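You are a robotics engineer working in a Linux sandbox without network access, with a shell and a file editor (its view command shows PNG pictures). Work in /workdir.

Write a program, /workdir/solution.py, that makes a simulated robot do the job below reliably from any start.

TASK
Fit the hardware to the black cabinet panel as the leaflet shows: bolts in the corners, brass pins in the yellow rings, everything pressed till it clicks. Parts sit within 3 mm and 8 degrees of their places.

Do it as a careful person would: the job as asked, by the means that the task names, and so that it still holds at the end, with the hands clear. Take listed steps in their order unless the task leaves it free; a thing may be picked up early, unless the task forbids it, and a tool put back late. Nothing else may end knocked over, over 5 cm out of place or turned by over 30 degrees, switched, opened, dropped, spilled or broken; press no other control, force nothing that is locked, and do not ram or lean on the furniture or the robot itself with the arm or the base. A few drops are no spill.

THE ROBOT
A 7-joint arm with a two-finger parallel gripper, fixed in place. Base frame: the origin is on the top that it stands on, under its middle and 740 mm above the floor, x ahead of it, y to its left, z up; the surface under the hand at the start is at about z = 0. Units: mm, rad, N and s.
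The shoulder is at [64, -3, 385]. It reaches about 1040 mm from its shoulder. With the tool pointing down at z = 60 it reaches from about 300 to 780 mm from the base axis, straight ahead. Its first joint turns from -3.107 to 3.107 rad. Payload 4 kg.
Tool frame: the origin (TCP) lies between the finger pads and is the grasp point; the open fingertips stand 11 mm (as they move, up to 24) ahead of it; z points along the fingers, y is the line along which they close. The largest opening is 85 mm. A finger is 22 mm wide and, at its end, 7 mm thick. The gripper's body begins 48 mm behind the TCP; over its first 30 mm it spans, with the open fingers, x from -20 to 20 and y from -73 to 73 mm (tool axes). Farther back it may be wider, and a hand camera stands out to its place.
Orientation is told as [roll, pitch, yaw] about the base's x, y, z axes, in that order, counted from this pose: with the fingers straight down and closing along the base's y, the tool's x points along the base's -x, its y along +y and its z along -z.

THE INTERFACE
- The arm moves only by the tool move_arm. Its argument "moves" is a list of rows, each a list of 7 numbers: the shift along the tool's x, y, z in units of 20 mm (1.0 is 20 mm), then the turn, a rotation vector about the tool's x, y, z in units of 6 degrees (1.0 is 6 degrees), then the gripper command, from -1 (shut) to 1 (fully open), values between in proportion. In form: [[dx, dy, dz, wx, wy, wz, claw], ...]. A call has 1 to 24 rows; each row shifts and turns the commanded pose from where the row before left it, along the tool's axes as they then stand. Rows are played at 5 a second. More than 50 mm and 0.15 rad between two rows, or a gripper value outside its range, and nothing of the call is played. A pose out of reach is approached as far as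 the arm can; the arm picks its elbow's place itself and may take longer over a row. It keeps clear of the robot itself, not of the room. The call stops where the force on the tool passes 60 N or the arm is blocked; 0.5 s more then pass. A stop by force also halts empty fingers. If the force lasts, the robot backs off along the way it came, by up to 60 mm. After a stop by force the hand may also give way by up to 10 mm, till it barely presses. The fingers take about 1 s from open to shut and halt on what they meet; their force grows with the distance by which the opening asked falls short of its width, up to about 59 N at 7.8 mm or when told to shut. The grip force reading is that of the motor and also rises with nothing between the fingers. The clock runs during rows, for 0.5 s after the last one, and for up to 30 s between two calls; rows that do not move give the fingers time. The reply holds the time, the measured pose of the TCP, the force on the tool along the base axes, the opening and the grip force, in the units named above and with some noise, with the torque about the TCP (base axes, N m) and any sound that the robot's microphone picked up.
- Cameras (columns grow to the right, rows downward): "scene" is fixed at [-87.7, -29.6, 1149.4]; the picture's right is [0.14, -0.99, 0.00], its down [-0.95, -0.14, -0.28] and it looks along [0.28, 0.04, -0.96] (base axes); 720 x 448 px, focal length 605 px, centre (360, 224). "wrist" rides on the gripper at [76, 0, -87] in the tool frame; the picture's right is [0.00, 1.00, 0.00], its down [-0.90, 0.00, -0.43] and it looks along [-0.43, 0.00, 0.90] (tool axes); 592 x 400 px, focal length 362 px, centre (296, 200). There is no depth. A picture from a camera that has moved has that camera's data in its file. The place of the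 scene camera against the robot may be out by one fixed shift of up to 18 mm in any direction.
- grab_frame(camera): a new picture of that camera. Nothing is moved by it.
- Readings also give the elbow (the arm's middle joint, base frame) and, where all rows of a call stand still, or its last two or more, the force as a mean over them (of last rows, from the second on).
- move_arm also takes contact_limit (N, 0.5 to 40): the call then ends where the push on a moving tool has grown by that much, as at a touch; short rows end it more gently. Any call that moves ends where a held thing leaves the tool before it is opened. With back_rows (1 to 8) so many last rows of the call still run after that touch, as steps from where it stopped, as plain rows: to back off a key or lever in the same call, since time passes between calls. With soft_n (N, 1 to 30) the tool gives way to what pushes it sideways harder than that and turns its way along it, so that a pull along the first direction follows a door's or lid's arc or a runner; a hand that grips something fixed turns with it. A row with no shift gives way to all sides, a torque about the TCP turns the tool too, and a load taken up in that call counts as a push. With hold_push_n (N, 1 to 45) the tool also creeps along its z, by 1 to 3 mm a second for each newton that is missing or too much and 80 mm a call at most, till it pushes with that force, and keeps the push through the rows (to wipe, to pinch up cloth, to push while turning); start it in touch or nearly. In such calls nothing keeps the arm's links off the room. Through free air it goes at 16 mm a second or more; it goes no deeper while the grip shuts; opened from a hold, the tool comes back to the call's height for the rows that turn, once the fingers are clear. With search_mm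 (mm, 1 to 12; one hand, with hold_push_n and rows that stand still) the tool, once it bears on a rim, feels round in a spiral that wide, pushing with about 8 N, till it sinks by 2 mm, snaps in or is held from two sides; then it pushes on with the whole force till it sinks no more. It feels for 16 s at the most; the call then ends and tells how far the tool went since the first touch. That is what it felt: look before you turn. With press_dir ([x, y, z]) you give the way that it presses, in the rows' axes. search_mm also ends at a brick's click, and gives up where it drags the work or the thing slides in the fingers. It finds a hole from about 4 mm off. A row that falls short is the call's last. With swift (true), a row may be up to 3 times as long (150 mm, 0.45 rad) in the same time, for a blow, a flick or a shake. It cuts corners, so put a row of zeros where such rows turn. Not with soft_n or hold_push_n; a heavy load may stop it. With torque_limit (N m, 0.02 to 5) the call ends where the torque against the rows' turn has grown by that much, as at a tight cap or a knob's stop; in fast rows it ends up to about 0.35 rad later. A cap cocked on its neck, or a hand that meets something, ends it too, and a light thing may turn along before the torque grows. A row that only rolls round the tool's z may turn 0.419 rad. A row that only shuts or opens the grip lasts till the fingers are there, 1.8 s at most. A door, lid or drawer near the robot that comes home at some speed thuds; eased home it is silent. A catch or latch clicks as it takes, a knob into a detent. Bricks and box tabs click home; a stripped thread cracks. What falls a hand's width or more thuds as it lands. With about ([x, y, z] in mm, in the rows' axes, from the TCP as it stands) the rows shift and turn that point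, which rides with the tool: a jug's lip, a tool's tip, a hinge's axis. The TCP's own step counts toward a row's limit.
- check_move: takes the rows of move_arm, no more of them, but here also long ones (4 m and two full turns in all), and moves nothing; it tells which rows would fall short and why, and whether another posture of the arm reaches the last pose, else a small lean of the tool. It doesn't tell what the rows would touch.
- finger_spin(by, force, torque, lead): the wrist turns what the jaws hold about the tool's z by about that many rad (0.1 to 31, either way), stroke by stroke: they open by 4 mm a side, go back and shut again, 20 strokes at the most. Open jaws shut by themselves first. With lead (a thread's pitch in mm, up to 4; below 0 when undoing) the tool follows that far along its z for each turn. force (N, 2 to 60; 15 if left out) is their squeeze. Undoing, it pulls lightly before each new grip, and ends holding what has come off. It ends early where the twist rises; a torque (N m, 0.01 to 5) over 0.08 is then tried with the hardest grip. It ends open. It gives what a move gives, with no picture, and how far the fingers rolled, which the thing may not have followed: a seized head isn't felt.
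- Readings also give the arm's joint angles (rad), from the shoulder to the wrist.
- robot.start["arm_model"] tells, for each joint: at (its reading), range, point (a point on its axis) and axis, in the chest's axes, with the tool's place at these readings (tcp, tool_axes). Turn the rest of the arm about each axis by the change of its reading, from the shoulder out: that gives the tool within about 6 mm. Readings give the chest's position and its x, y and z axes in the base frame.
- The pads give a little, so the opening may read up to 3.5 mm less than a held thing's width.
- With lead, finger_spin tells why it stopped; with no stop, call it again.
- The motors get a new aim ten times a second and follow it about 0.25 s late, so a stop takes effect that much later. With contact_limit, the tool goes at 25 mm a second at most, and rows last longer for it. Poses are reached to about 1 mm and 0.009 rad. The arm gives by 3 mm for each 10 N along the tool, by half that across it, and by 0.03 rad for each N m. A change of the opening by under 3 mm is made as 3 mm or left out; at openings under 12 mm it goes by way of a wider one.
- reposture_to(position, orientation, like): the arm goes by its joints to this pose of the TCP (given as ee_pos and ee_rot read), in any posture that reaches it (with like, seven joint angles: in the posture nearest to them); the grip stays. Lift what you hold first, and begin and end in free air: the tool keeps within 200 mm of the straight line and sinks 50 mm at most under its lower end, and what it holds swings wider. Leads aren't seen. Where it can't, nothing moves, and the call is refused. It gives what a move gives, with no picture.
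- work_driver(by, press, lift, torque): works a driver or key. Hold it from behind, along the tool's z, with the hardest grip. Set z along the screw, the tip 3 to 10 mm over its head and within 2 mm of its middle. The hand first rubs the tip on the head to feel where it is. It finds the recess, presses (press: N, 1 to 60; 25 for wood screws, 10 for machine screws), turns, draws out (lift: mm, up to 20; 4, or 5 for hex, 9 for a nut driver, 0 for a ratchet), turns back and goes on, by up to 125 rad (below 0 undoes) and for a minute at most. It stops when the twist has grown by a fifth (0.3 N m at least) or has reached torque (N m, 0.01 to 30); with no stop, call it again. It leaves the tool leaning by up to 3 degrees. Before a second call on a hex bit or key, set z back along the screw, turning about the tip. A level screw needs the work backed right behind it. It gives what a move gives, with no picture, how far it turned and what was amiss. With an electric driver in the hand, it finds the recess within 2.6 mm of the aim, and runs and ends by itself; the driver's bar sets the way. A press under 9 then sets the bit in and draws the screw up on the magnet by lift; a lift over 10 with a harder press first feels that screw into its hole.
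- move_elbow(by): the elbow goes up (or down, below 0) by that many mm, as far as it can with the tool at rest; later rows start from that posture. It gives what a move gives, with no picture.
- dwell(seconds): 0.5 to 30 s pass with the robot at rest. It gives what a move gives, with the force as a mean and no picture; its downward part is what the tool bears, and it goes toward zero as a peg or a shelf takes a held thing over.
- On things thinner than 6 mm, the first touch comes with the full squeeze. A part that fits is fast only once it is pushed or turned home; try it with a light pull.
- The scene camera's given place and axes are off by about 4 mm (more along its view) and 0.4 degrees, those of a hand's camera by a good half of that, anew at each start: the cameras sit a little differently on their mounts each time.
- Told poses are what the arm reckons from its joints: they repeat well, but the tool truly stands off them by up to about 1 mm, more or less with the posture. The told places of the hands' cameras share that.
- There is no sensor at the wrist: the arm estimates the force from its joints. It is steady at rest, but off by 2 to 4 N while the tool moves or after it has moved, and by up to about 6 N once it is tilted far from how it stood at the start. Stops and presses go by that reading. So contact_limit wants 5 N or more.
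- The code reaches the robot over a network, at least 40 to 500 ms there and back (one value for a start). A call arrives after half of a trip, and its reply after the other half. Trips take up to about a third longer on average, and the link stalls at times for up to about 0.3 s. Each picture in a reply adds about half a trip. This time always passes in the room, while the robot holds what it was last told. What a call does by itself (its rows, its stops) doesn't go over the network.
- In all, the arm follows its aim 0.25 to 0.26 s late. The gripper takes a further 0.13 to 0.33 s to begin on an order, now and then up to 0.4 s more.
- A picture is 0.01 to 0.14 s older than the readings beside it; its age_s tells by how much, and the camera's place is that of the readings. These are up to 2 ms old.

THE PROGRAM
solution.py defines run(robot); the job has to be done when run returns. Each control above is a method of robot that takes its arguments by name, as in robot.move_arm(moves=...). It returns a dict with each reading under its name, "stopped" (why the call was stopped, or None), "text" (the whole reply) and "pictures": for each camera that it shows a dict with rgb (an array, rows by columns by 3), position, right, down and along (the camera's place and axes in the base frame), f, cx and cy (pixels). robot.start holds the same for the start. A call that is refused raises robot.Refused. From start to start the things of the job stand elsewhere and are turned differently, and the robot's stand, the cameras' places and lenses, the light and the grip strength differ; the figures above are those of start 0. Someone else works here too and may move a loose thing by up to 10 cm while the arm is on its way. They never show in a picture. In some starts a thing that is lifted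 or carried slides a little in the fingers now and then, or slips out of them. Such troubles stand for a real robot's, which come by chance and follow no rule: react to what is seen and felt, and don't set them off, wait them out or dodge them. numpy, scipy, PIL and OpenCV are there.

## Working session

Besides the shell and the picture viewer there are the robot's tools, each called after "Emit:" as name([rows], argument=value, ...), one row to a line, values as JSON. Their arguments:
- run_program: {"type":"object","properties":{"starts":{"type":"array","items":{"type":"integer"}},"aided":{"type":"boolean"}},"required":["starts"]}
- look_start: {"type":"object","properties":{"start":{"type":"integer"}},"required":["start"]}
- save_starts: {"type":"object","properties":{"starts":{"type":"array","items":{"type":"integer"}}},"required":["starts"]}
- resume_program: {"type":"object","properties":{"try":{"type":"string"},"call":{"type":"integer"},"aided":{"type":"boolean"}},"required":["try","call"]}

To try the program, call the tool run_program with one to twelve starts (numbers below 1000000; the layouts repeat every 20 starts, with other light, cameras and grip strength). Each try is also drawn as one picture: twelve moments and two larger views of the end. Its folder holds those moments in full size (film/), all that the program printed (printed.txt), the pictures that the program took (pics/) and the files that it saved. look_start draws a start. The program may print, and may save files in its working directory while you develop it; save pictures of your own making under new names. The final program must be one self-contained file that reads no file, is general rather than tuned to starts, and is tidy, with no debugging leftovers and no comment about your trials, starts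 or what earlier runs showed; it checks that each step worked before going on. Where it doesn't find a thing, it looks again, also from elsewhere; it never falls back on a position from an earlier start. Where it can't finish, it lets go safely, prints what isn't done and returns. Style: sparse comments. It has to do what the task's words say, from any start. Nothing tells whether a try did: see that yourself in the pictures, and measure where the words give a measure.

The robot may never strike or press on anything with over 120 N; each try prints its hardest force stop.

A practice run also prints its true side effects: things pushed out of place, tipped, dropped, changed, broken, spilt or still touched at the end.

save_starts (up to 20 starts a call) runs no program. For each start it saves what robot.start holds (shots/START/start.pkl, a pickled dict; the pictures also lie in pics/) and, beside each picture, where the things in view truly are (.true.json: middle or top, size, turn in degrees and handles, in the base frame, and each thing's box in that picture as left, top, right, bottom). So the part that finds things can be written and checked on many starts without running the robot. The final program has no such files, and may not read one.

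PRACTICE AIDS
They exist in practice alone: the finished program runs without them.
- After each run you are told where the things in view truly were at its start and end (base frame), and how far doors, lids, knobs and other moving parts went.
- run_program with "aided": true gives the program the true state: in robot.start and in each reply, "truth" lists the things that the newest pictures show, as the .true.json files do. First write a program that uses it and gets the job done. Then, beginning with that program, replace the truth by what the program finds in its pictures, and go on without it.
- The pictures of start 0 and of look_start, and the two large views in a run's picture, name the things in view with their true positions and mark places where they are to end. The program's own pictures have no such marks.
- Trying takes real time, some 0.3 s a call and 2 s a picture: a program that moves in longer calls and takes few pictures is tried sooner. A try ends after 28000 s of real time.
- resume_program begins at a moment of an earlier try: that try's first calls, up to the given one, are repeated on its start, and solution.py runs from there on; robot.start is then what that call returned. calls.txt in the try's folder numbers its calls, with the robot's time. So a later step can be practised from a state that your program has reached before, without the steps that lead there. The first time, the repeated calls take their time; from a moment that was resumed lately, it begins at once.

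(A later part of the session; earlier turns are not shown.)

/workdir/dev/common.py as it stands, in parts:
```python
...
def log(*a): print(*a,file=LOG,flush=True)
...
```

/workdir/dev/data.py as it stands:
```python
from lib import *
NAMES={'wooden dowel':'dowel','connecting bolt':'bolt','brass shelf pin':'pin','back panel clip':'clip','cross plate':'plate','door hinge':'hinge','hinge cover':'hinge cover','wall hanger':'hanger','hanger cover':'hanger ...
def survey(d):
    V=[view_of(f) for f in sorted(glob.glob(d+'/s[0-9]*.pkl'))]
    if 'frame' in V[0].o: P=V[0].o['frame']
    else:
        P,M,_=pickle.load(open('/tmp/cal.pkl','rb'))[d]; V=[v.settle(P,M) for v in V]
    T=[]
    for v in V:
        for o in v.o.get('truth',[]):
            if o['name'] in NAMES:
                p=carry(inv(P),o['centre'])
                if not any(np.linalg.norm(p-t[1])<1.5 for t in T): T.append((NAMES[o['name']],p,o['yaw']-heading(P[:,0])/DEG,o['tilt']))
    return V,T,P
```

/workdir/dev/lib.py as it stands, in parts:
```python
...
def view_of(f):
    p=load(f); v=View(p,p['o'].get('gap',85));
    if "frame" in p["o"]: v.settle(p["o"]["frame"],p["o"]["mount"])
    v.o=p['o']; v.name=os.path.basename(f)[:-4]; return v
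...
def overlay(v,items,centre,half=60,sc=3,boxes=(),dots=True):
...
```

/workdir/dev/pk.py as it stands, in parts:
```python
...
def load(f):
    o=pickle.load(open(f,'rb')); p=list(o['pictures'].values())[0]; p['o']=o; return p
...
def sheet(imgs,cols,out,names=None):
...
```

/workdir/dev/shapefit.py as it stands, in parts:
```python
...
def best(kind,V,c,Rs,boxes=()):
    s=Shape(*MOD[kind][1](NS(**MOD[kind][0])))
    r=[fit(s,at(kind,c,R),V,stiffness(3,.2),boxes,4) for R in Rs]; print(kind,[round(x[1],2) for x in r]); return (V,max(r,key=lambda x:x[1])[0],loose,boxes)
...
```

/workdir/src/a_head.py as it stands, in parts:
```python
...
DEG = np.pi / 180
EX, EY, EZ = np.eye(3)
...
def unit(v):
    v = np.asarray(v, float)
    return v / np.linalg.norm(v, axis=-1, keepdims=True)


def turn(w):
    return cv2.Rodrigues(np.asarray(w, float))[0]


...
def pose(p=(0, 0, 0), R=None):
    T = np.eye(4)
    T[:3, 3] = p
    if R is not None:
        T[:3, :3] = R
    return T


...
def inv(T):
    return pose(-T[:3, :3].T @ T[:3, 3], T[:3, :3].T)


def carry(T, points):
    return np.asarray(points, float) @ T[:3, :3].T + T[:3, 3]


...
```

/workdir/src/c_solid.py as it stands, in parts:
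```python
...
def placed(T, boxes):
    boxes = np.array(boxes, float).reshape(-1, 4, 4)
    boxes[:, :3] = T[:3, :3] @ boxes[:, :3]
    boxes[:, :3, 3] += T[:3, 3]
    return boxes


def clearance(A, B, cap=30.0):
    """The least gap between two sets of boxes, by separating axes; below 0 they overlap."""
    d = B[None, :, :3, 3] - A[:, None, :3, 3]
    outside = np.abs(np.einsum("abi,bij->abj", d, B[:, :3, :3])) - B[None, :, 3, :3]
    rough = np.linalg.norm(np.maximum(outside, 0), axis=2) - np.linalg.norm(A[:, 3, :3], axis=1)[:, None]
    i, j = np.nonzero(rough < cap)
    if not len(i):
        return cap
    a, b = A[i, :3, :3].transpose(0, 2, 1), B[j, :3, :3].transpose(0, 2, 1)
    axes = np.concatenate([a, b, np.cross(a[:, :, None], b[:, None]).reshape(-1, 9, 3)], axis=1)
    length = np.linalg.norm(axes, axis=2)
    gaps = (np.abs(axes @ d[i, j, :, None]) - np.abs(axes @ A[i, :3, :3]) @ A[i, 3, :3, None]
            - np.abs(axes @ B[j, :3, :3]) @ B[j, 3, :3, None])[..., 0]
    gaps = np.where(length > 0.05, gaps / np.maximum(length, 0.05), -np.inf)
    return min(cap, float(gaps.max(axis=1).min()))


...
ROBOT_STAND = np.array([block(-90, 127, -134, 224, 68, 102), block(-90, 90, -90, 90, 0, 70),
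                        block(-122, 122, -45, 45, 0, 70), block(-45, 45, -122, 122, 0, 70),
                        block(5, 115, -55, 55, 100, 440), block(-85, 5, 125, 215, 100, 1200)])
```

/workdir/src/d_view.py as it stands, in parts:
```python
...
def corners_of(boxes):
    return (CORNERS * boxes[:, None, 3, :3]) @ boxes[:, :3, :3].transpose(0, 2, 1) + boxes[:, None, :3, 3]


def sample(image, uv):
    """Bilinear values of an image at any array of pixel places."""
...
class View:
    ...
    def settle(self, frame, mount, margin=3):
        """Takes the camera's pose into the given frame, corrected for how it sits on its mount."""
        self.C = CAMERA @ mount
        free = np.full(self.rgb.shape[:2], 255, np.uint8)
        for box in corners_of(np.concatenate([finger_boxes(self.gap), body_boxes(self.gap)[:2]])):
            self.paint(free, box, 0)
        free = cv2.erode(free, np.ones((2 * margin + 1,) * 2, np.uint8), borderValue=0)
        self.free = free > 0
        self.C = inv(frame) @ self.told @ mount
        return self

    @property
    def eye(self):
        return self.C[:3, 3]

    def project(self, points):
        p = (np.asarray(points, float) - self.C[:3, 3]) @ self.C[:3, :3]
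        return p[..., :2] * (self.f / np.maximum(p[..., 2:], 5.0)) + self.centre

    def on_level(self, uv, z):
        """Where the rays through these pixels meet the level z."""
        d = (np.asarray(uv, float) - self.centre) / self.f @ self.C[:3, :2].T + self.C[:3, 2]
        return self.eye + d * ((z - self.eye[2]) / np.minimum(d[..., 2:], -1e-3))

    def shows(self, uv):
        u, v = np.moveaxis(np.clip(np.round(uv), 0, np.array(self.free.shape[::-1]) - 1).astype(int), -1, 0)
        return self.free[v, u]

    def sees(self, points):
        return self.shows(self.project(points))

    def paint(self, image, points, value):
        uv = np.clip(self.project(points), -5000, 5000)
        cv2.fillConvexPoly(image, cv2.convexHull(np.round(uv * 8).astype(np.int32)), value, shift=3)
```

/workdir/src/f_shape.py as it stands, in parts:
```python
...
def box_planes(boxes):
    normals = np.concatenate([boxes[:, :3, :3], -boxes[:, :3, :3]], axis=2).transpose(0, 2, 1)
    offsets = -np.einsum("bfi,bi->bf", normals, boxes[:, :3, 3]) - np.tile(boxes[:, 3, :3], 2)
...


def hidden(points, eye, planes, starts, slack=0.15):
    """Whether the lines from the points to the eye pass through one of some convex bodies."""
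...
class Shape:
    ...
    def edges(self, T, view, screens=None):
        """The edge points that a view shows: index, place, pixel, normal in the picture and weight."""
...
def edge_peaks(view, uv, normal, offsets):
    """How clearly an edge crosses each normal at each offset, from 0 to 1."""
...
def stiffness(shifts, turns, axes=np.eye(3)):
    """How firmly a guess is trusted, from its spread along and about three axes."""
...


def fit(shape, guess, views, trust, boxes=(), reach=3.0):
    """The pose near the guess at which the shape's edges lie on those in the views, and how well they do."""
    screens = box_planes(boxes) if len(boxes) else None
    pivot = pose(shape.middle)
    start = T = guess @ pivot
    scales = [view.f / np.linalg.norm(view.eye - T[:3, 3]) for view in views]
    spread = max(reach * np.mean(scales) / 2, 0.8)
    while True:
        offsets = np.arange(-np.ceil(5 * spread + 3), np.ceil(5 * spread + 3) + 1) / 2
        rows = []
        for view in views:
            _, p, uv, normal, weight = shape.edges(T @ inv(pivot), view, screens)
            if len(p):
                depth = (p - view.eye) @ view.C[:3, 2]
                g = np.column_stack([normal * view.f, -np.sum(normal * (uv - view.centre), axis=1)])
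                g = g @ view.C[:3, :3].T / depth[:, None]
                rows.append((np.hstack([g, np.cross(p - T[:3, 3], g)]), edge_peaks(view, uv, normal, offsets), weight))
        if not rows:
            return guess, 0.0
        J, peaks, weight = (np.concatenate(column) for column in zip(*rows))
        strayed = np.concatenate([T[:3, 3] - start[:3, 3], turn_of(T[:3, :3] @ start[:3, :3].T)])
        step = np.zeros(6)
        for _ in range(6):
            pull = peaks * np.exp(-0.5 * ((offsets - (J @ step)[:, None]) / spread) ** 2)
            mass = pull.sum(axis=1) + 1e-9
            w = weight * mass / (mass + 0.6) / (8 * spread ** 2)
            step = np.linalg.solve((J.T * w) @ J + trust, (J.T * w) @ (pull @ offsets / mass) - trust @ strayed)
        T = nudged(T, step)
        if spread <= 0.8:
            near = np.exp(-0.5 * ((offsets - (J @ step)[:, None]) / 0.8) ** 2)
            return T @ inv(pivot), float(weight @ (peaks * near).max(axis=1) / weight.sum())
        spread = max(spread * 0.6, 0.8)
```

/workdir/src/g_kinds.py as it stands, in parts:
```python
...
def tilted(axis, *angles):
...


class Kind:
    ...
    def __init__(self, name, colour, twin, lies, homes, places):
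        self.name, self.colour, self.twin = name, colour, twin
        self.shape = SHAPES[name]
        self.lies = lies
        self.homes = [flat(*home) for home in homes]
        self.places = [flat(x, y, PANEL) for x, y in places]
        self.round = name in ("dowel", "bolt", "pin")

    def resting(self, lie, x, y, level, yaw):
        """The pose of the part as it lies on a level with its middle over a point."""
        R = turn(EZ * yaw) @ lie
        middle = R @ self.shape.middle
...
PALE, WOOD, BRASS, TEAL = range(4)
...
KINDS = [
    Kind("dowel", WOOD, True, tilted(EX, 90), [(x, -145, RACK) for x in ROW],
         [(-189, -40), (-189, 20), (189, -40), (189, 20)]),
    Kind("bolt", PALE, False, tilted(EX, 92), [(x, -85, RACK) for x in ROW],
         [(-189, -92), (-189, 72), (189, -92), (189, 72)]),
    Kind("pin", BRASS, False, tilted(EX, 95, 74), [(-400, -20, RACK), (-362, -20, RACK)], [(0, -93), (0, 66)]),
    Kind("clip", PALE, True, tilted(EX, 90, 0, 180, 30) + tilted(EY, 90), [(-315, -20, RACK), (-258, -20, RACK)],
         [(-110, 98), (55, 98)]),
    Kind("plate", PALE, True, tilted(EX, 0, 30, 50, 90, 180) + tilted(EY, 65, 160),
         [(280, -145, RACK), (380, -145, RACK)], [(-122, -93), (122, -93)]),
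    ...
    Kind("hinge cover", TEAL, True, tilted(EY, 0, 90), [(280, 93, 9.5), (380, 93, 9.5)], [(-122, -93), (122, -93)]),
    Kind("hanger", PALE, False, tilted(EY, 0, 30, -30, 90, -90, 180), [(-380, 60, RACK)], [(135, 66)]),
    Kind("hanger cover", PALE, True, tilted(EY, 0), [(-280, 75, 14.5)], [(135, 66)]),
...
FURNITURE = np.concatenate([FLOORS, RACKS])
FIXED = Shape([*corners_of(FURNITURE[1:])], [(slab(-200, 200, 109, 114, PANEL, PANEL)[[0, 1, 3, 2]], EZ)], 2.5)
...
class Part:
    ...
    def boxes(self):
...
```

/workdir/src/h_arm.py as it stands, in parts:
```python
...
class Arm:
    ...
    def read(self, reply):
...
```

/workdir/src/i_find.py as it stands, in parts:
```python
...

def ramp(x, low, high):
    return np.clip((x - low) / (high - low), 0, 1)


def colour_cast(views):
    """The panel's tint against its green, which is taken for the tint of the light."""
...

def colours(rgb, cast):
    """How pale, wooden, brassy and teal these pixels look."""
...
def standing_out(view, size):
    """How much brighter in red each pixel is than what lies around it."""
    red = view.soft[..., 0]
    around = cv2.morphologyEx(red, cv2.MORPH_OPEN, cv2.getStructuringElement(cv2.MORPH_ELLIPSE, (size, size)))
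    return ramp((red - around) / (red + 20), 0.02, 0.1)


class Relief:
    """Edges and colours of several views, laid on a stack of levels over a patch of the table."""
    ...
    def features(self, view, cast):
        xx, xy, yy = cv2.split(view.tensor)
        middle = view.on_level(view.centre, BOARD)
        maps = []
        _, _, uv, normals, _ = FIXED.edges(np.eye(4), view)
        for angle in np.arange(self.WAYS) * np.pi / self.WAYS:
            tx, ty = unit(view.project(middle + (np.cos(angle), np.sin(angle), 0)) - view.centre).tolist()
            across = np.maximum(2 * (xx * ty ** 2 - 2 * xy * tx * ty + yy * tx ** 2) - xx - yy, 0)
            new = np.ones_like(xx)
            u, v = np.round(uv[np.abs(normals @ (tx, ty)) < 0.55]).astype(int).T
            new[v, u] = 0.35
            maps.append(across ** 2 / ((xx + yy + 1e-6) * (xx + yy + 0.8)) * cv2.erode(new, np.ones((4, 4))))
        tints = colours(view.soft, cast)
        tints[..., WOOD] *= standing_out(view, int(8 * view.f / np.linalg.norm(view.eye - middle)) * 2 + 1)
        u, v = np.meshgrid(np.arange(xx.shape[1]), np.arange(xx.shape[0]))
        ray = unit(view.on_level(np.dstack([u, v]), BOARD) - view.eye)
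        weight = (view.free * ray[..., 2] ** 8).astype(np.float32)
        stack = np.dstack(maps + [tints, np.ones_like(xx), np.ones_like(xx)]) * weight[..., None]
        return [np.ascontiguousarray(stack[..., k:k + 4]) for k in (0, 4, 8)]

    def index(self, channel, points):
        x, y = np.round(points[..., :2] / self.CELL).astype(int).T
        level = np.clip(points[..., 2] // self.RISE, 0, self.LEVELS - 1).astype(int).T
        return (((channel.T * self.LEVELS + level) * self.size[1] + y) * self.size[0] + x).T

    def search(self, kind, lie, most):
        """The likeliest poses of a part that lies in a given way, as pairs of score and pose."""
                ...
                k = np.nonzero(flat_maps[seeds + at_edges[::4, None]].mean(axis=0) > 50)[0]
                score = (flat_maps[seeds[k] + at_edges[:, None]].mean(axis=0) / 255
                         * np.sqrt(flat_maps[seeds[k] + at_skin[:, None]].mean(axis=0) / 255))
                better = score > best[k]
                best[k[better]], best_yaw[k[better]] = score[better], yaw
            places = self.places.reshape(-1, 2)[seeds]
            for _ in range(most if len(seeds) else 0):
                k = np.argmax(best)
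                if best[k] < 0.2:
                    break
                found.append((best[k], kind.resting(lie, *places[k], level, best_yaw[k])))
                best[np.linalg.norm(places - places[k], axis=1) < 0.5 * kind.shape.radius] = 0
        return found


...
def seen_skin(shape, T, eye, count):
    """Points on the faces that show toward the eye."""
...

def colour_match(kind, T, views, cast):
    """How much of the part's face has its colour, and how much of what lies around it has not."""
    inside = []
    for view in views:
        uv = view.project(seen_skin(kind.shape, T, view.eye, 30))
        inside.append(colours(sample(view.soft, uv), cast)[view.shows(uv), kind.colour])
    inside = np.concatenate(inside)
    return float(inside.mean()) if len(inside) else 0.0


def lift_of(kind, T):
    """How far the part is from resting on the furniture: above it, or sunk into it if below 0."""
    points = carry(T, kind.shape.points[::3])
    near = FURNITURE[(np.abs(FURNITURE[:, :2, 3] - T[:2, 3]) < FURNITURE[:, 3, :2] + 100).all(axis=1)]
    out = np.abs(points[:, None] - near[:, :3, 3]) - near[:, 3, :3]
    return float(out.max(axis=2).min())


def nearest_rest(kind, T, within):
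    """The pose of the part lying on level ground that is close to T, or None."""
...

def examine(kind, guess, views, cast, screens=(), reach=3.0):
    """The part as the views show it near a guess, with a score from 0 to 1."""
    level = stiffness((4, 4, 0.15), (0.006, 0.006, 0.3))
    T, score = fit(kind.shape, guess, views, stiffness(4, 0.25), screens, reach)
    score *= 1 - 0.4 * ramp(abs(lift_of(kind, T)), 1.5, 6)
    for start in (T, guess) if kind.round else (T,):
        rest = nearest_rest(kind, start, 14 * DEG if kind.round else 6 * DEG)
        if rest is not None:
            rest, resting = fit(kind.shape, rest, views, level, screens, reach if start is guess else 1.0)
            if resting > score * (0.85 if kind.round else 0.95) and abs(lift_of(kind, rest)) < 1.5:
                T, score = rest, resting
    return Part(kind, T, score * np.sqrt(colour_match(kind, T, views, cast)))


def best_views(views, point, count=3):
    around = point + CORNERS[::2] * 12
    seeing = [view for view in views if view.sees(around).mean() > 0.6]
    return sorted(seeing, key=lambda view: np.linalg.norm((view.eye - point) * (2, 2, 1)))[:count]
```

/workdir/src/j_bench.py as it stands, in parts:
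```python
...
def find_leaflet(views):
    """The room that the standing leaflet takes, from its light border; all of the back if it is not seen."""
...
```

View /tmp/a.png

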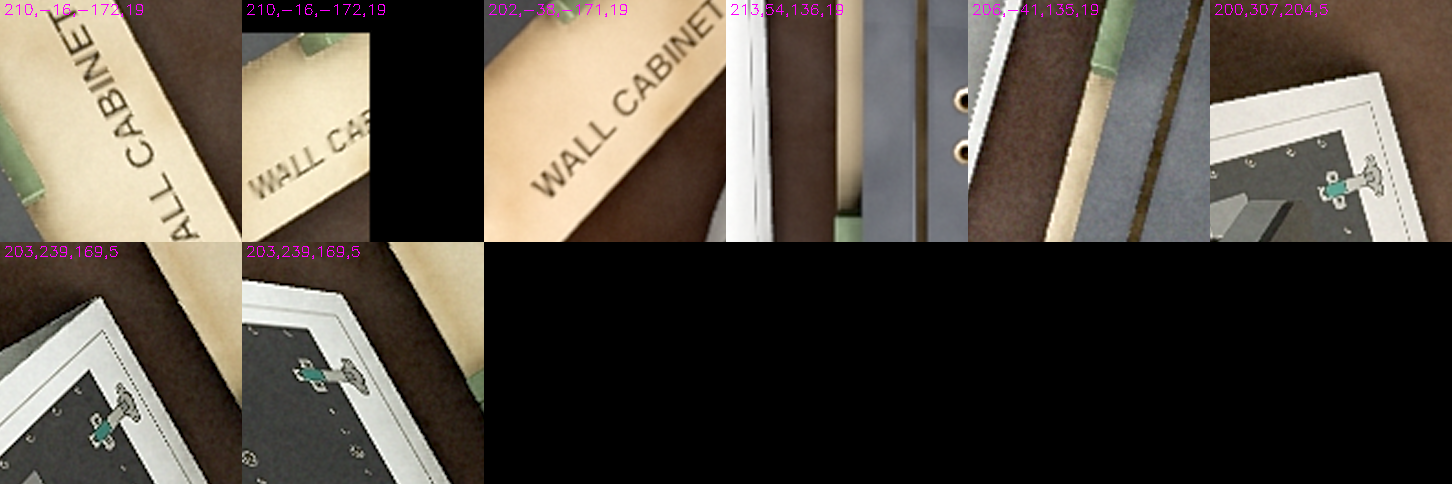

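```bash
cd /workdir; python3 - <<'E'
import re
def sub(f,a,b):
    s=open(f).read(); assert s.count(a)==1,(f,a,s.count(a)); open(f,'w').write(s.replace(a,b))
# view: hide boxes, cache of furniture edges
sub('src/d_view.py','''        self.C = inv(frame) @ self.told @ mount
        return self
''','''        self.C = inv(frame) @ self.told @ mount
        self.furniture = None
        return self

    def ignore(self, boxes):
        """Leaves out the pixels that show these boxes."""
        free = self.free.astype(np.uint8)
        for box in corners_of(boxes):
            ahead = (box - self.eye) @ self.C[:3, 2] - 10
            cuts = [(box[i] * ahead[j] - box[j] * ahead[i]) / (ahead[j] - ahead[i])
                    for i in range(8) for j in range(8) if ahead[i] > 0 > ahead[j]]
            if ahead.max() > 0:
                self.paint(free, np.array([*box[ahead > 0], *cuts]), 0)
        self.free = free > 0
        return self
''')
sub('src/f_shape.py','''"""The pose near the guess at which the shape's edges lie on those in the views, and how well they do."""''','''"""The pose near the guess at which the shape's edges lie on those in the views."""''')
sub('src/f_shape.py','''            return guess, 0.0
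''','''            return guess
''')
sub('src/f_shape.py','''            near = np.exp(-0.5 * ((offsets - (J @ step)[:, None]) / 0.8) ** 2)
            return T @ inv(pivot), float(weight @ (peaks * near).max(axis=1) / weight.sum())
''','''            return T @ inv(pivot)
''')
sub('src/i_find.py','''    """How much brighter in red each pixel is than what lies around it."""
    red = view.soft[..., 0]
    around = cv2.morphologyEx(red, cv2.MORPH_OPEN, cv2.getStructuringElement(cv2.MORPH_ELLIPSE, (size, size)))
    return ramp((red - around) / (red + 20), 0.02, 0.1)
''','''    """How much brighter in red or darker in green each pixel is than what lies around it."""
    red, green = view.soft[..., 0], view.soft[..., 1]
    disk = cv2.getStructuringElement(cv2.MORPH_ELLIPSE, (size, size))
    brighter = cv2.morphologyEx(red, cv2.MORPH_TOPHAT, disk) / (red + 20)
    darker = cv2.morphologyEx(green, cv2.MORPH_BLACKHAT, disk) / (green + 20)
    return np.maximum(ramp(brighter, 0.02, 0.1), 0.6 * ramp(darker, 0.03, 0.1))


def furniture_edges(view):
    """The pixel places and normals of the furniture's edges in a view, with a tree of the places."""
    if view.furniture is None:
        _, _, uv, normals, _ = FIXED.edges(np.eye(4), view)
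        uv, normals = np.vstack([uv, (0, 0)]), np.vstack([normals, (0, 0)])
        view.furniture = uv, normals, cKDTree(uv)
    return view.furniture


def support(shape, T, views, boxes=()):
    """How well the views show the shape's edges, from 0 to 1; those that the furniture explains count little."""
    screens = box_planes(boxes) if len(boxes) else None
    offsets = np.arange(-7, 8) / 2
    total, count = 0.0, 1e-6
    for view in views:
        _, _, uv, normal, weight = shape.edges(T, view, screens)
        if len(uv):
            shown = (edge_peaks(view, uv, normal, offsets) * np.exp(-0.5 * (offsets / 0.8) ** 2)).max(axis=1)
            places, normals, tree = furniture_edges(view)
            distance, k = tree.query(uv, 3)
            known = ((distance < 6) & (np.abs(np.sum((places[k] - uv[:, None]) * normals[k], axis=2)) < 2.5)
                     & (np.abs(np.sum(normals[k] * normal[:, None], axis=2)) > 0.93)).any(axis=1)
            total += weight @ np.where(known, np.minimum(shown, 0.35), shown)
            count += weight.sum()
    return total / count
''')
sub('src/i_find.py','''_, _, uv, normals, _ = FIXED.edges(np.eye(4), view)
        for angle''','''uv, normals, _ = furniture_edges(view)
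        for angle''')
s=open('src/i_find.py').read()
i=s.index('def colour_match'); j=s.index('def lift_of')
s=s[:i]+'''def colour_match(kind, T, views, cast):
    """How much of the part's face has its colour; a dowel also has to look the same along its length."""
    inside, ripple = [], []
    for view in views:
        uv = view.project(seen_skin(kind.shape, T, view.eye, 30))
        inside.extend(colours(sample(view.soft, uv), cast)[view.shows(uv), kind.colour])
        if kind.colour == WOOD:
            uv = view.project(carry(T, np.outer(np.arange(-8, 15, 1.5), EZ)))
            ripple.extend(np.abs(np.diff(np.log(sample(view.soft[..., 1], uv) + 10)))[view.shows(uv)[1:]])
    return float(np.mean(inside or [0]) * ramp(np.percentile(ripple or [0], 65), 0.1, 0.04))


'''+s[j:]
i=s.index('def examine'); j=s.index('def best_views')
s=s[:i]+'''def examine(kind, guess, views, cast, others=(), reach=3.0):
    """The part as the views show it near a guess, with a score from 0 to 1."""
    screens = nearby(np.concatenate([FURNITURE, np.reshape(others, (-1, 4, 4))]), guess[:3, 3], kind.shape.radius + 50)
    level = stiffness((4, 4, 0.15), (0.006, 0.006, 0.3))
    T = fit(kind.shape, guess, views, stiffness(4, 0.25), screens, reach)
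    score = support(kind.shape, T, views, screens) * (1 - 0.4 * ramp(abs(lift_of(kind, T)), 1.5, 6))
    for start in (T, guess) if kind.round else (T,):
        rest = nearest_rest(kind, start, 25 * DEG if kind.round else 6 * DEG)
        if rest is not None:
            rest = fit(kind.shape, rest, views, level, screens, reach if start is guess else 1.0)
            resting = support(kind.shape, rest, views, screens)
            if resting > score * (0.85 if kind.round else 0.95) and abs(lift_of(kind, rest)) < 1.5:
                T, score = rest, resting
    whole = min(1.0, 1.3 * np.mean([support_share(kind, T, view, screens) for view in views]))
    return Part(kind, T, score * np.sqrt(colour_match(kind, T, views, cast) * whole))


def support_share(kind, T, view, screens):
    """The share of the part that nothing hides in a view."""
    points = seen_skin(kind.shape, T, view.eye, 30)
    return np.mean(view.sees(points) & ~hidden(points, view.eye, *box_planes(screens), slack=0.7))


'''+s[j:]
s+='''

def overlap(part, others):
    """Whether the part takes up the room of another."""
    return any(np.linalg.norm(part.middle - other.middle) < part.kind.shape.radius + other.kind.shape.radius
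               and clearance(part.boxes, other.boxes) < -2.5 for other in others)


def at_home(kind, home, views, cast):
    views = best_views(views, carry(home, kind.shape.middle))
    if not views:
        return Part(kind, home)
    screens = nearby(FURNITURE, home[:3, 3], kind.shape.radius + 50)
    T = fit(kind.shape, home, views, stiffness((1, 1, 0.5), 0.03), screens, 1.5)
    colour = colour_match(kind, T, views, cast, screens)
    return Part(kind, T, support(kind.shape, T, views, screens) * np.sqrt(colour))


def discover(views, cast, low, high, wanted, known):
    """The likeliest parts on a patch of the table, up to a wanted count of each kind, beside the known ones."""
    found, relief = [], None

    def short(kind):
        return wanted.get(kind, 0) - sum(part.kind is kind for part in found)

    def accept(candidates, least):
        for part in sorted(candidates, key=lambda part: -part.score):
            if part.score > least and short(part.kind) > 0 and not overlap(part, known + found):
                found.append(part)

    kinds = sorted(wanted, key=lambda kind: -kind.shape.radius)
    candidates = [at_home(kind, home, views, cast) for kind in kinds for home in kind.homes
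                  if (home[:2, 3] > low).all() and (home[:2, 3] < high).all()]
    accept(candidates, SURE)
    for unusual in (False, True):
        for kind in (kind for kind in kinds if short(kind) > 0):
            relief = relief or Relief(views, cast, low, high)
            relief.leave_out(known + found)
            guesses = [guess for lie in (kind.all_lies if unusual else kind.lies) for guess in relief.search(kind, lie, 12)]
            for _, T in varied(kind, guesses, 30):
                seeing = best_views(views, carry(T, kind.shape.middle))
                if seeing:
                    candidates.append(examine(kind, T, seeing, cast))
            accept(candidates, SURE)
    accept(candidates, DOUBTFUL)
    return found


def varied(kind, guesses, count):
    """The best guesses, with no more than a few on one spot."""
    kept, middles = [], np.zeros((0, 3))
    for score, T in sorted(guesses, key=lambda guess: -guess[0]):
        middle = carry(T, kind.shape.middle)
        if np.sum(np.linalg.norm(middles - middle, axis=1) < kind.shape.radius) < 8 and len(kept) < count:
            kept.append((score, T))
            middles = np.vstack([middles, middle])
    return kept
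'''
s=s.replace('''def colour_match(kind, T, views, cast):''','''def colour_match(kind, T, views, cast, screens):''')
s=s.replace('''        uv = view.project(seen_skin(kind.shape, T, view.eye, 30))
        inside.extend(colours(sample(view.soft, uv), cast)[view.shows(uv), kind.colour])
        if kind.colour == WOOD:
            uv = view.project(carry(T, np.outer(np.arange(-8, 15, 1.5), EZ)))
            ripple.extend(np.abs(np.diff(np.log(sample(view.soft[..., 1], uv) + 10)))[view.shows(uv)[1:]])
''','''        points = seen_skin(kind.shape, T, view.eye, 30)
        inside.extend(colours(sample(view.soft, view.project(points)), cast)[in_sight(points, view, screens), kind.colour])
        if kind.colour == WOOD and abs(T[2, 2]) < 0.5:
            uv = view.project(carry(T, np.outer(np.arange(-8, 15, 1.5), EZ)))
            ripple.extend(np.abs(np.diff(np.log(sample(view.soft[..., 1], uv) + 10)))[view.shows(uv)[1:]])
''')
i=s.index('def support_share'); j=s.index('def best_views'); s=s[:i]+s[j:]
s=s.replace('''    whole = min(1.0, 1.3 * np.mean([support_share(kind, T, view, screens) for view in views]))
    return Part(kind, T, score * np.sqrt(colour_match(kind, T, views, cast) * whole))
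''','''    return Part(kind, T, score * np.sqrt(colour_match(kind, T, views, cast, screens)))
''')
s=s.replace('''def colour_match(''','''def in_sight(points, view, screens):
    return view.sees(points) & ~hidden(points, view.eye, *box_planes(screens), slack=0.7)


def colour_match(''')
s=s.replace('''def ramp(''','''SURE, DOUBTFUL = 0.45, 0.28


def ramp(''')
s=s.replace('''    def index(self''','''    def leave_out(self, parts):
        free = self.inside.astype(np.uint8)
        for part in parts:
            for piece in part.kind.shape.pieces:
                outline = np.round((carry(part.T, piece)[:, :2] - self.low) / self.CELL).astype(np.int32)
                cv2.fillConvexPoly(free, cv2.convexHull(outline), 0)
        self.inside = free > 0

    def index(self''')
open('src/i_find.py','w').write(s)
sub('src/c_solid.py','''def clearance(''','''def nearby(boxes, point, reach):
    outside = np.abs(np.einsum("bi,bij->bj", point - boxes[:, :3, 3], boxes[:, :3, :3])) - boxes[:, 3, :3]
    return boxes[np.linalg.norm(np.maximum(outside, 0), axis=1) < reach]


def clearance(''')
sub('src/g_kinds.py','''        self.round = name in ("dowel", "bolt", "pin")
''','''        self.round = name in ("dowel", "bolt", "pin")
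        self.all_lies = [turn(EX * tilt * DEG) @ turn(EZ * spin) for tilt in range(0, 181, 12 if self.round else 22)
                         for spin in np.linspace(0, np.pi if twin else 2 * np.pi, endpoint=False, num=1 if self.round
                                                 else int((8 if twin else 16) * np.sin(tilt * DEG) + 1))]
''')
sub('src/g_kinds.py','tilted(EX, 95, 74)','tilted(EX, 94.5)')
sub('src/g_kinds.py','tilted(EX, 90, 0, 180, 30) + tilted(EY, 90)','tilted(EX, 90, 0, 180) + tilted(EY, 90)')
sub('src/g_kinds.py','tilted(EX, 0, 30, 50, 90, 180) + tilted(EY, 65, 160)','tilted(EX, 0, 31, 90) + tilted(EY, 47)')
sub('src/g_kinds.py','tilted(EY, 0, 30, -30, 90, -90, 180)','tilted(EY, 0, 35, -35, 90, -90, 180)')
E
cat > dev/t_search.py <<'E'
from data import *
TR=pickle.load(open('/workdir/dev/truth.pkl','rb'))
def load_run(d):
    d=glob.glob('/workdir/runs/01[89]_start'+d)[0]
    V,_,P=survey(d); V0=[view_of(f) for f in sorted(glob.glob(d+'/c[0-9]*.pkl'))]
    V0=[v.settle(P,V[0].o['mount']) for v in V0]; cast=colour_cast(V0); leaf=find_leaflet(V0)
    return d,[v.ignore(leaf).ignore(placed(inv(P),ROBOT_STAND)) for v in V],TR[d],cast,P,leaf
if __name__=='__main__':
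  for d in sys.argv[1:]:
    d,V,T,cast,P,leaf=load_run(d); t=time.time(); line=d[-3:]
    F=discover(V,cast,(-560,-280),(540,230),{k:len(k.places) for k in KINDS},[])
    pickle.dump([(p.kind.name,p.T,p.score) for p in F]+[('P',P,0),('leaf',leaf,0)],open(d+'/found.pk','wb'))
    for kind in KINDS:
        tr=[x for x in T if x[0]==kind.name]; out=[]; G=[p for p in F if p.kind is kind]
        for x in tr:
            r=[p for p in G if np.linalg.norm((p.middle-x[1])[:2])<7]
            if r:
                p=r[0]; G.remove(p); e=np.linalg.norm(p.middle-x[1]); ti=np.arccos(p.T[2,2])/DEG; dt=min(abs(ti-x[3]),abs(180-ti-x[3]) if kind.name=='dowel' else 99)
                if p.score<0.5 or e>3.3 or dt>5: out.append('%.2f'%p.score+(' e%.1f'%e if e>3.3 else '')+(' t%.0f/%d'%(ti,x[3]) if dt>5 or x[3] else '')+',')
            else: out.append('MISS%s'%x[1].round())
        out+=['F%.2f%s'%(p.score,p.middle.round()) for p in G]
        if out: line+=' | '+kind.name+' '+' '.join(out)
    print(line,'%.0fs'%(time.time()-t),flush=True)
E
cat > dev/both.sh <<'E'
export OMP_NUM_THREADS=1; (python3 $1 200 201 202 203 204 205 206 207 208 209 > /tmp/o1 2>&1 &  python3 $1 210 211 212 213 214 215 216 217 218 219 > /tmp/o2 2>&1; wait); cat /tmp/o1 /tmp/o2
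E
sh dev/both.sh dev/t_search.py
```

```text
200 | bolt 0.44, 0.45, 0.46, 0.44, | hinge cover 0.49, | hanger F0.70[-413.  104.   29.] | hanger cover F0.72[-280.   76.   26.] 13s
201 | bolt 0.48, 0.44, 0.42, 0.43, | pin 0.38 t94/94, | plate 0.45 t45/46, | hinge cover 0.45, 16s
202 | bolt 0.49, 0.46, 0.45, 0.49, | pin MISS[-295.  159.    5.] F0.40[-292.  152.    7.] | hinge 0.49 t16/17, | hinge cover 0.47, 15s
203 | bolt 0.45, 10s
204 10s
205 | bolt 0.50, 0.50, 0.49, | hinge cover 0.48, | hanger cover F0.80[-280.   75.   26.] 11s
206 | bolt 0.47, 0.46, 0.44, 0.46, | pin 0.39 t95/94, 10s
207 | bolt 0.46, 0.42, 0.44, 0.45, | pin 0.35 t95/94, | hinge 0.44, | hinge cover 0.44, 22s
208 | dowel MISS[-427.  -70.   19.] F0.71[  63. -171.   31.] | bolt 0.47, 0.47, 0.47, 0.45, | pin 0.36 t21/30, 0.40 t94/94, 16s
209 | bolt 0.44, 0.43, 0.46, 0.44, | pin 0.41 t94/94, | plate MISS[ 376. -198.   17.] 11s
210 | bolt 0.45, 10s
211 11s
212 | bolt 0.47, | pin 0.38 t95/94, 0.45 t94/94, 10s
213 10s
214 | bolt 0.48, 0.48, 0.45, 0.49, | pin 0.49 t94/94, | hinge 0.58 t170/7, | hinge cover 0.52 e4.7 t168/0, 13s
215 | plate MISS[ 410. -195.   17.] 11s
216 | bolt 0.49, 0.48, 0.46, | pin 0.47 t94/94, 10s
217 | bolt 0.49, 0.48, 0.45, 12s
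218 | pin 0.48 t94/94, 11s
219 | dowel MISS[-429.  -11.   19.] MISS[-304.   15.   19.] F0.70[ -34. -169.   30.] F0.51[  19. -170.   28.] | bolt 0.43, 0.43, 0.43, 0.44, | plate MISS[ 441. -112.   17.] F0.33[304.  94.  35.] | hinge 0.43, | hinge cover 0.32, | hanger cover F0.66[-280.   76.   26.] 23s
```

```bash
cd /workdir; cat > dev/t_home.py <<'E'
from t_search import *
S={}
for d in sys.argv[1:]:
    d,V,T,cast,P,leaf=load_run(d)
    for kind in KINDS:
        for h in kind.homes:
            occ=any(x[0]==kind.name and np.linalg.norm(carry(h,kind.shape.middle)-x[1])<4 for x in T)
            p=at_home(kind,h,V,cast); S.setdefault((kind.name,occ),[]).append(round(p.score,2))
for k in sorted(S): print(k,len(S[k]),*(sorted(S[k])[:4] if k[1] else sorted(S[k])[-4:]))
E
sh dev/both.sh dev/t_home.py
cat > dev/t_dbg.py <<'E'
from t_search import *
I=[];N=[]
for a in sys.argv[1:]:
    d,name,x,y,z=a.split(','); d,V,T,cast,P,leaf=load_run(d); p=np.array([x,y,z],float); kind=[k for k in KINDS if k.name==name][0]
    R=Relief(V,cast,p[:2]-9,p[:2]+9)
    G=[g for lie in kind.lies+(kind.all_lies if name!='dowel' else []) for g in R.search(kind,lie,3)]; G.sort(key=lambda g:-g[0]); vs=best_views(V,p)
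    tint=R.maps[R.WAYS+kind.colour,int(p[2]+3)//4][R.inside]
    E=sorted([(examine(kind,M,vs,cast),s) for s,M in G[:30]],key=lambda e:-e[0].score)
    print(a,len(vs),'tint',tint.max(),[(round(s,2),round(q.score,2),round(colour_match(kind,q.T,vs,cast,FURNITURE),2),int(np.arccos(q.T[2,2])/DEG)) for q,s in E[:3]],[round(g[0],2) for g in G[:1]])
    for v in vs[:2]: I.append(overlay(v,[(kind.shape,q.T) for q,s in E[:1]],p,45,2.7)); N.append(a)
sheet(I,6,'/tmp/a.png',N)
E
python3 dev/t_dbg.py 208,dowel,-427,-70,19 219,dowel,-429,-11,19 219,dowel,-304,15,19 209,plate,376,-198,17 215,plate,410,-195,17 219,plate,441,-112,17 202,pin,-295,159,5 207,pin,-409,10,20 214,hinge,449,-13,19 | sed 's/np.float64//g'
```

```text
('bolt', True) 40 0.42 0.42 0.43 0.43
('clip', False) 10 0.04 0.04 0.05 0.08
('clip', True) 10 0.66 0.68 0.69 0.7
('dowel', False) 30 0.02 0.03 0.03 0.04
('dowel', True) 10 0.59 0.62 0.63 0.66
('hanger', False) 10 0.05 0.05 0.07 0.08
('hanger cover', False) 2 0.72 0.8
('hanger cover', True) 8 0.67 0.68 0.68 0.7
('hinge', False) 14 0.08 0.08 0.11 0.13
('hinge', True) 6 0.44 0.53 0.55 0.58
('hinge cover', True) 20 0.44 0.45 0.47 0.48
('pin', False) 20 0.02 0.02 0.02 0.03
('plate', False) 14 0.09 0.1 0.14 0.2
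('plate', True) 6 0.55 0.56 0.56 0.57
('bolt', True) 40 0.43 0.43 0.43 0.44
('clip', False) 7 0.01 0.02 0.02 0.03
('clip', True) 13 0.72 0.72 0.74 0.75
('dowel', False) 27 0.02 0.02 0.02 0.04
('dowel', True) 13 0.68 0.7 0.73 0.73
('hanger', False) 10 0.02 0.03 0.04 0.06
('hanger cover', False) 2 0.0 0.66
('hanger cover', True) 8 0.72 0.74 0.75 0.76
('hinge', False) 7 0.02 0.02 0.04 0.13
('hinge', True) 13 0.43 0.58 0.59 0.6
('hinge cover', True) 20 0.32 0.45 0.51 0.54
('pin', False) 20 0.01 0.01 0.02 0.02
('plate', False) 18 0.02 0.02 0.03 0.07
('plate', True) 2 0.57 0.62
208,dowel,-427,-70,19 3 tint 254 [((0.27), (0.48), 0.99, 90)] [(0.27)]
219,dowel,-429,-11,19 3 tint 254 [((0.25), (0.48), 1.0, 89)] [(0.25)]
219,dowel,-304,15,19 3 tint 254 [((0.31), (0.47), 1.0, 89)] [(0.31)]
209,plate,376,-198,17 3 tint 254 [((0.24), (0.31), 0.67, 57), ((0.21), (0.22), 0.64, 68), ((0.2), (0.22), 0.53, 111)] [(0.29)]
215,plate,410,-195,17 3 tint 254 [((0.21), (0.27), 0.47, 42), ((0.21), (0.12), 0.51, 86)] [(0.21)]
219,plate,441,-112,17 3 tint 254 [((0.22), (0.45), 0.55, 51)] [(0.22)]
202,pin,-295,159,5 3 tint 254 [((0.35), (0.42), 0.61, 56), ((0.29), (0.4), 0.74, 73), ((0.34), (0.4), 0.58, 54)] [(0.39)]
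207,pin,-409,10,20 3 tint 254 [((0.24), (0.36), 0.76, 71), ((0.24), (0.36), 0.62, 73), ((0.22), (0.35), 0.8, 78)] [(0.32)]
214,hinge,449,-13,19 3 tint 254 [((0.41), (0.68), 0.97, 7), ((0.41), (0.68), 0.97, 7), ((0.43), (0.68), 0.97, 7)] [(0.52)]
```

View /tmp/a.png

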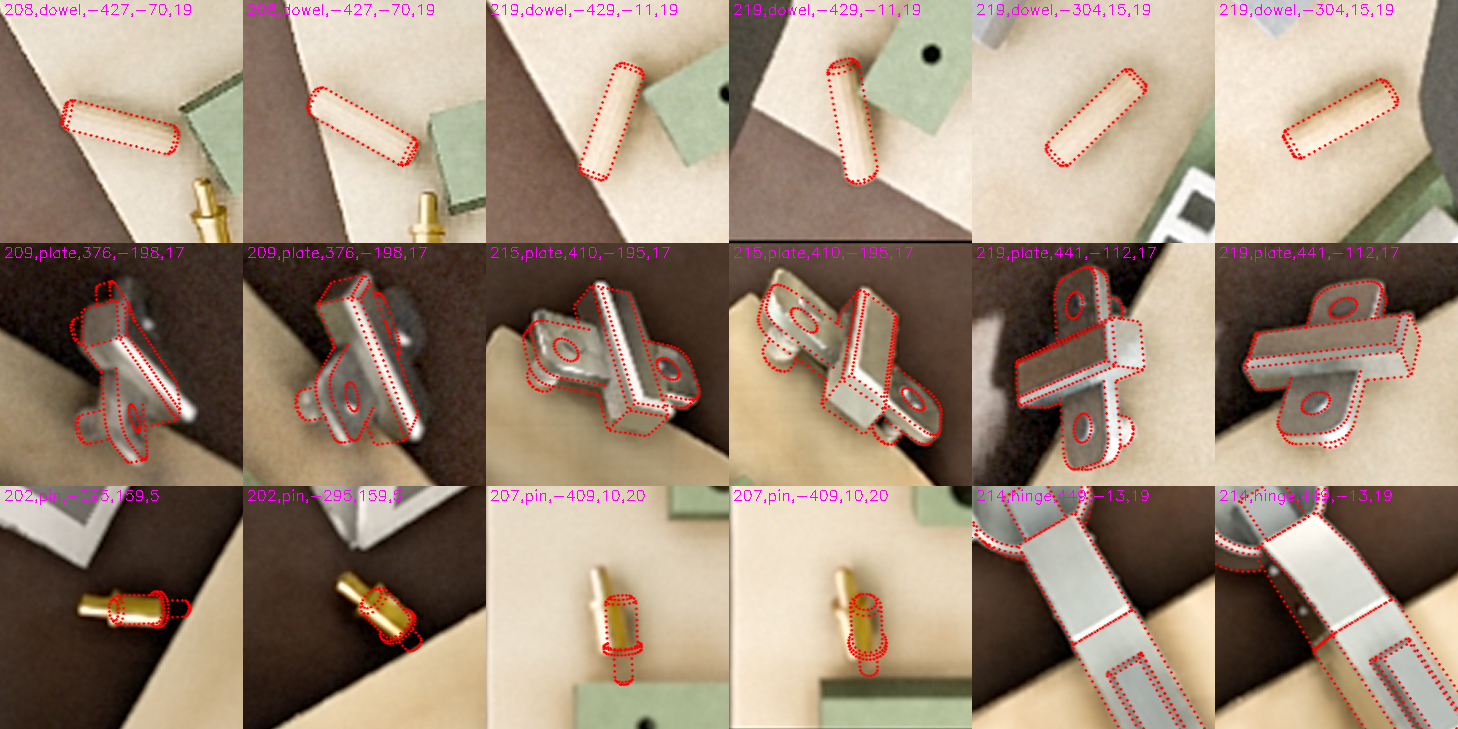

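```bash
cd /workdir; python3 - <<'E'
s=open('src/i_find.py').read()
i=s.index('def discover'); j=s.index('def varied')
s=s[:i]+'''def polish(part, views, cast, others=(), tries=14):
    """The best fit near a part, also with the part turned end for end or tipped another way."""
    kind, dice = part.kind, np.random.default_rng(0)
    for n in range(tries + 6):
        middle, R = part.middle, part.T[:3, :3]
        if n < 6:
            R = (turn(EZ * np.pi), turn(R[:, 1] * np.pi))[n % 2] @ R
            middle = middle + R[:, 2] * (0, 4, -4)[n // 2]
        else:
            R, middle = turn(dice.normal(0, 0.2, 3)) @ R, middle + dice.normal(0, 1.5, 3)
        rival = examine(kind, pose(middle - R @ kind.shape.middle, R), views, cast, others)
        if rival.score > part.score + 0.005:
            part = rival
    return part


def discover(views, cast, low, high, wanted, known, refuted=()):
    """The likeliest parts on a patch of the table, up to a wanted count of each kind, beside the known ones."""
    found, relief = [], None

    def short(kind):
        return wanted.get(kind, 0) - sum(part.kind is kind for part in found)

    def new(part):
        return not overlap(part, known + found) and not any(
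            other.kind is part.kind and np.linalg.norm(other.middle - part.middle) < 10 for other in refuted)

    def accept(candidates, least):
        for part in sorted(candidates, key=lambda part: -part.score):
            if part.score > least and short(part.kind) > 0 and new(part):
                found.append(part)

    kinds = sorted(wanted, key=lambda kind: -kind.shape.radius)
    accept([at_home(kind, home, views, cast) for kind in kinds for home in kind.homes
            if (home[:2, 3] > low).all() and (home[:2, 3] < high).all()], AT_HOME)
    candidates = []
    for unusual in (False, True):
        for kind in (kind for kind in kinds if short(kind) > 0):
            relief = relief or Relief(views, cast, low, high)
            relief.leave_out(known + found)
            guesses = [guess for lie in (kind.all_lies if unusual else kind.lies) for guess in relief.search(kind, lie, 30)]
            guesses = [(T, best_views(views, carry(T, kind.shape.middle))) for _, T in varied(kind, guesses, 50)]
            rough = [(examine(kind, T, seeing, cast), seeing) for T, seeing in guesses if seeing]
            fine = []
            for part, seeing in sorted(rough, key=lambda pair: -pair[0].score):
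                if part.score > 0.12 and len(fine) < short(kind) + 2 and new(part) and not overlap(part, fine):
                    fine.append(polish(part, seeing, cast))
            candidates += fine
            accept(candidates, SURE)
    accept(candidates, DOUBTFUL)
    return found


'''+s[j:]
s=s.replace('SURE, DOUBTFUL = 0.45, 0.28','SURE, AT_HOME, DOUBTFUL = 0.45, 0.28, 0.2')
s=s.replace('if best[k] < 0.2:','if best[k] < 0.16:')
s=s.replace('''        if kind.colour == WOOD and abs(T[2, 2]) < 0.5:
            uv = view.project(carry(T, np.outer(np.arange(-8, 15, 1.5), EZ)))
''','''        if kind.colour == WOOD:
            facing = unit(carry(inv(T), view.eye) * (1, 1, 0)) * 3.9
            uv = view.project(carry(T, facing + np.outer(np.arange(0 if abs(T[2, 2]) > 0.5 else -8, 16, 1.5), EZ)))
''')
s=s.replace('''    return Part(kind, T, score * np.sqrt(colour_match(kind, T, views, cast, screens)))
''','''    if T[2, 2] < -0.5 or (kind.round and abs(T[2, 2]) > 0.5):
        score *= 0.8
    return Part(kind, T, score * np.sqrt(colour_match(kind, T, views, cast, screens)))
''')
open('src/i_find.py','w').write(s)
s=open('dev/t_search.py').read()
s=s.replace("if p.score<0.5 or e>3.3","if (p.score<0.5 and x[3]>0) or e>3.3")
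open('dev/t_search.py','w').write(s)
E
sh dev/both.sh dev/t_search.py
```

```text
200 | hanger F0.70[-413.  104.   29.] | hanger cover F0.72[-280.   76.   26.] 20s
201 | pin 0.39 t94/94, 20s
202 | dowel 0.67 t98/90, | pin 0.40 e4.9 t81/94, 22s
203 18s
204 16s
205 | hanger cover F0.80[-280.   75.   26.] 20s
206 | pin 0.40 t95/94, 15s
207 | pin 0.40 t94/94, 21s
208 | dowel 0.50 t90/90, | pin 0.30 t21/30, 0.40 t94/94, 18s
209 | pin 0.42 t94/94, | plate 0.24 e5.9 t104/46, 19s
210 16s
211 17s
212 | pin 0.38 t95/94, 0.46 t94/94, 16s
213 16s
214 | pin 0.49 t94/94, 18s
215 | plate 0.49 t48/48, 16s
216 | pin 0.48 t94/94, 14s
217 18s
218 | pin 0.50 t94/94, 20s
219 | dowel MISS[-429.  -11.   19.] 0.48 t90/90, F0.48[ -39. -172.   19.] | plate MISS[ 441. -112.   17.] F0.41[198.  52.  50.] | hanger cover F0.66[-280.   76.   26.] 22s
```

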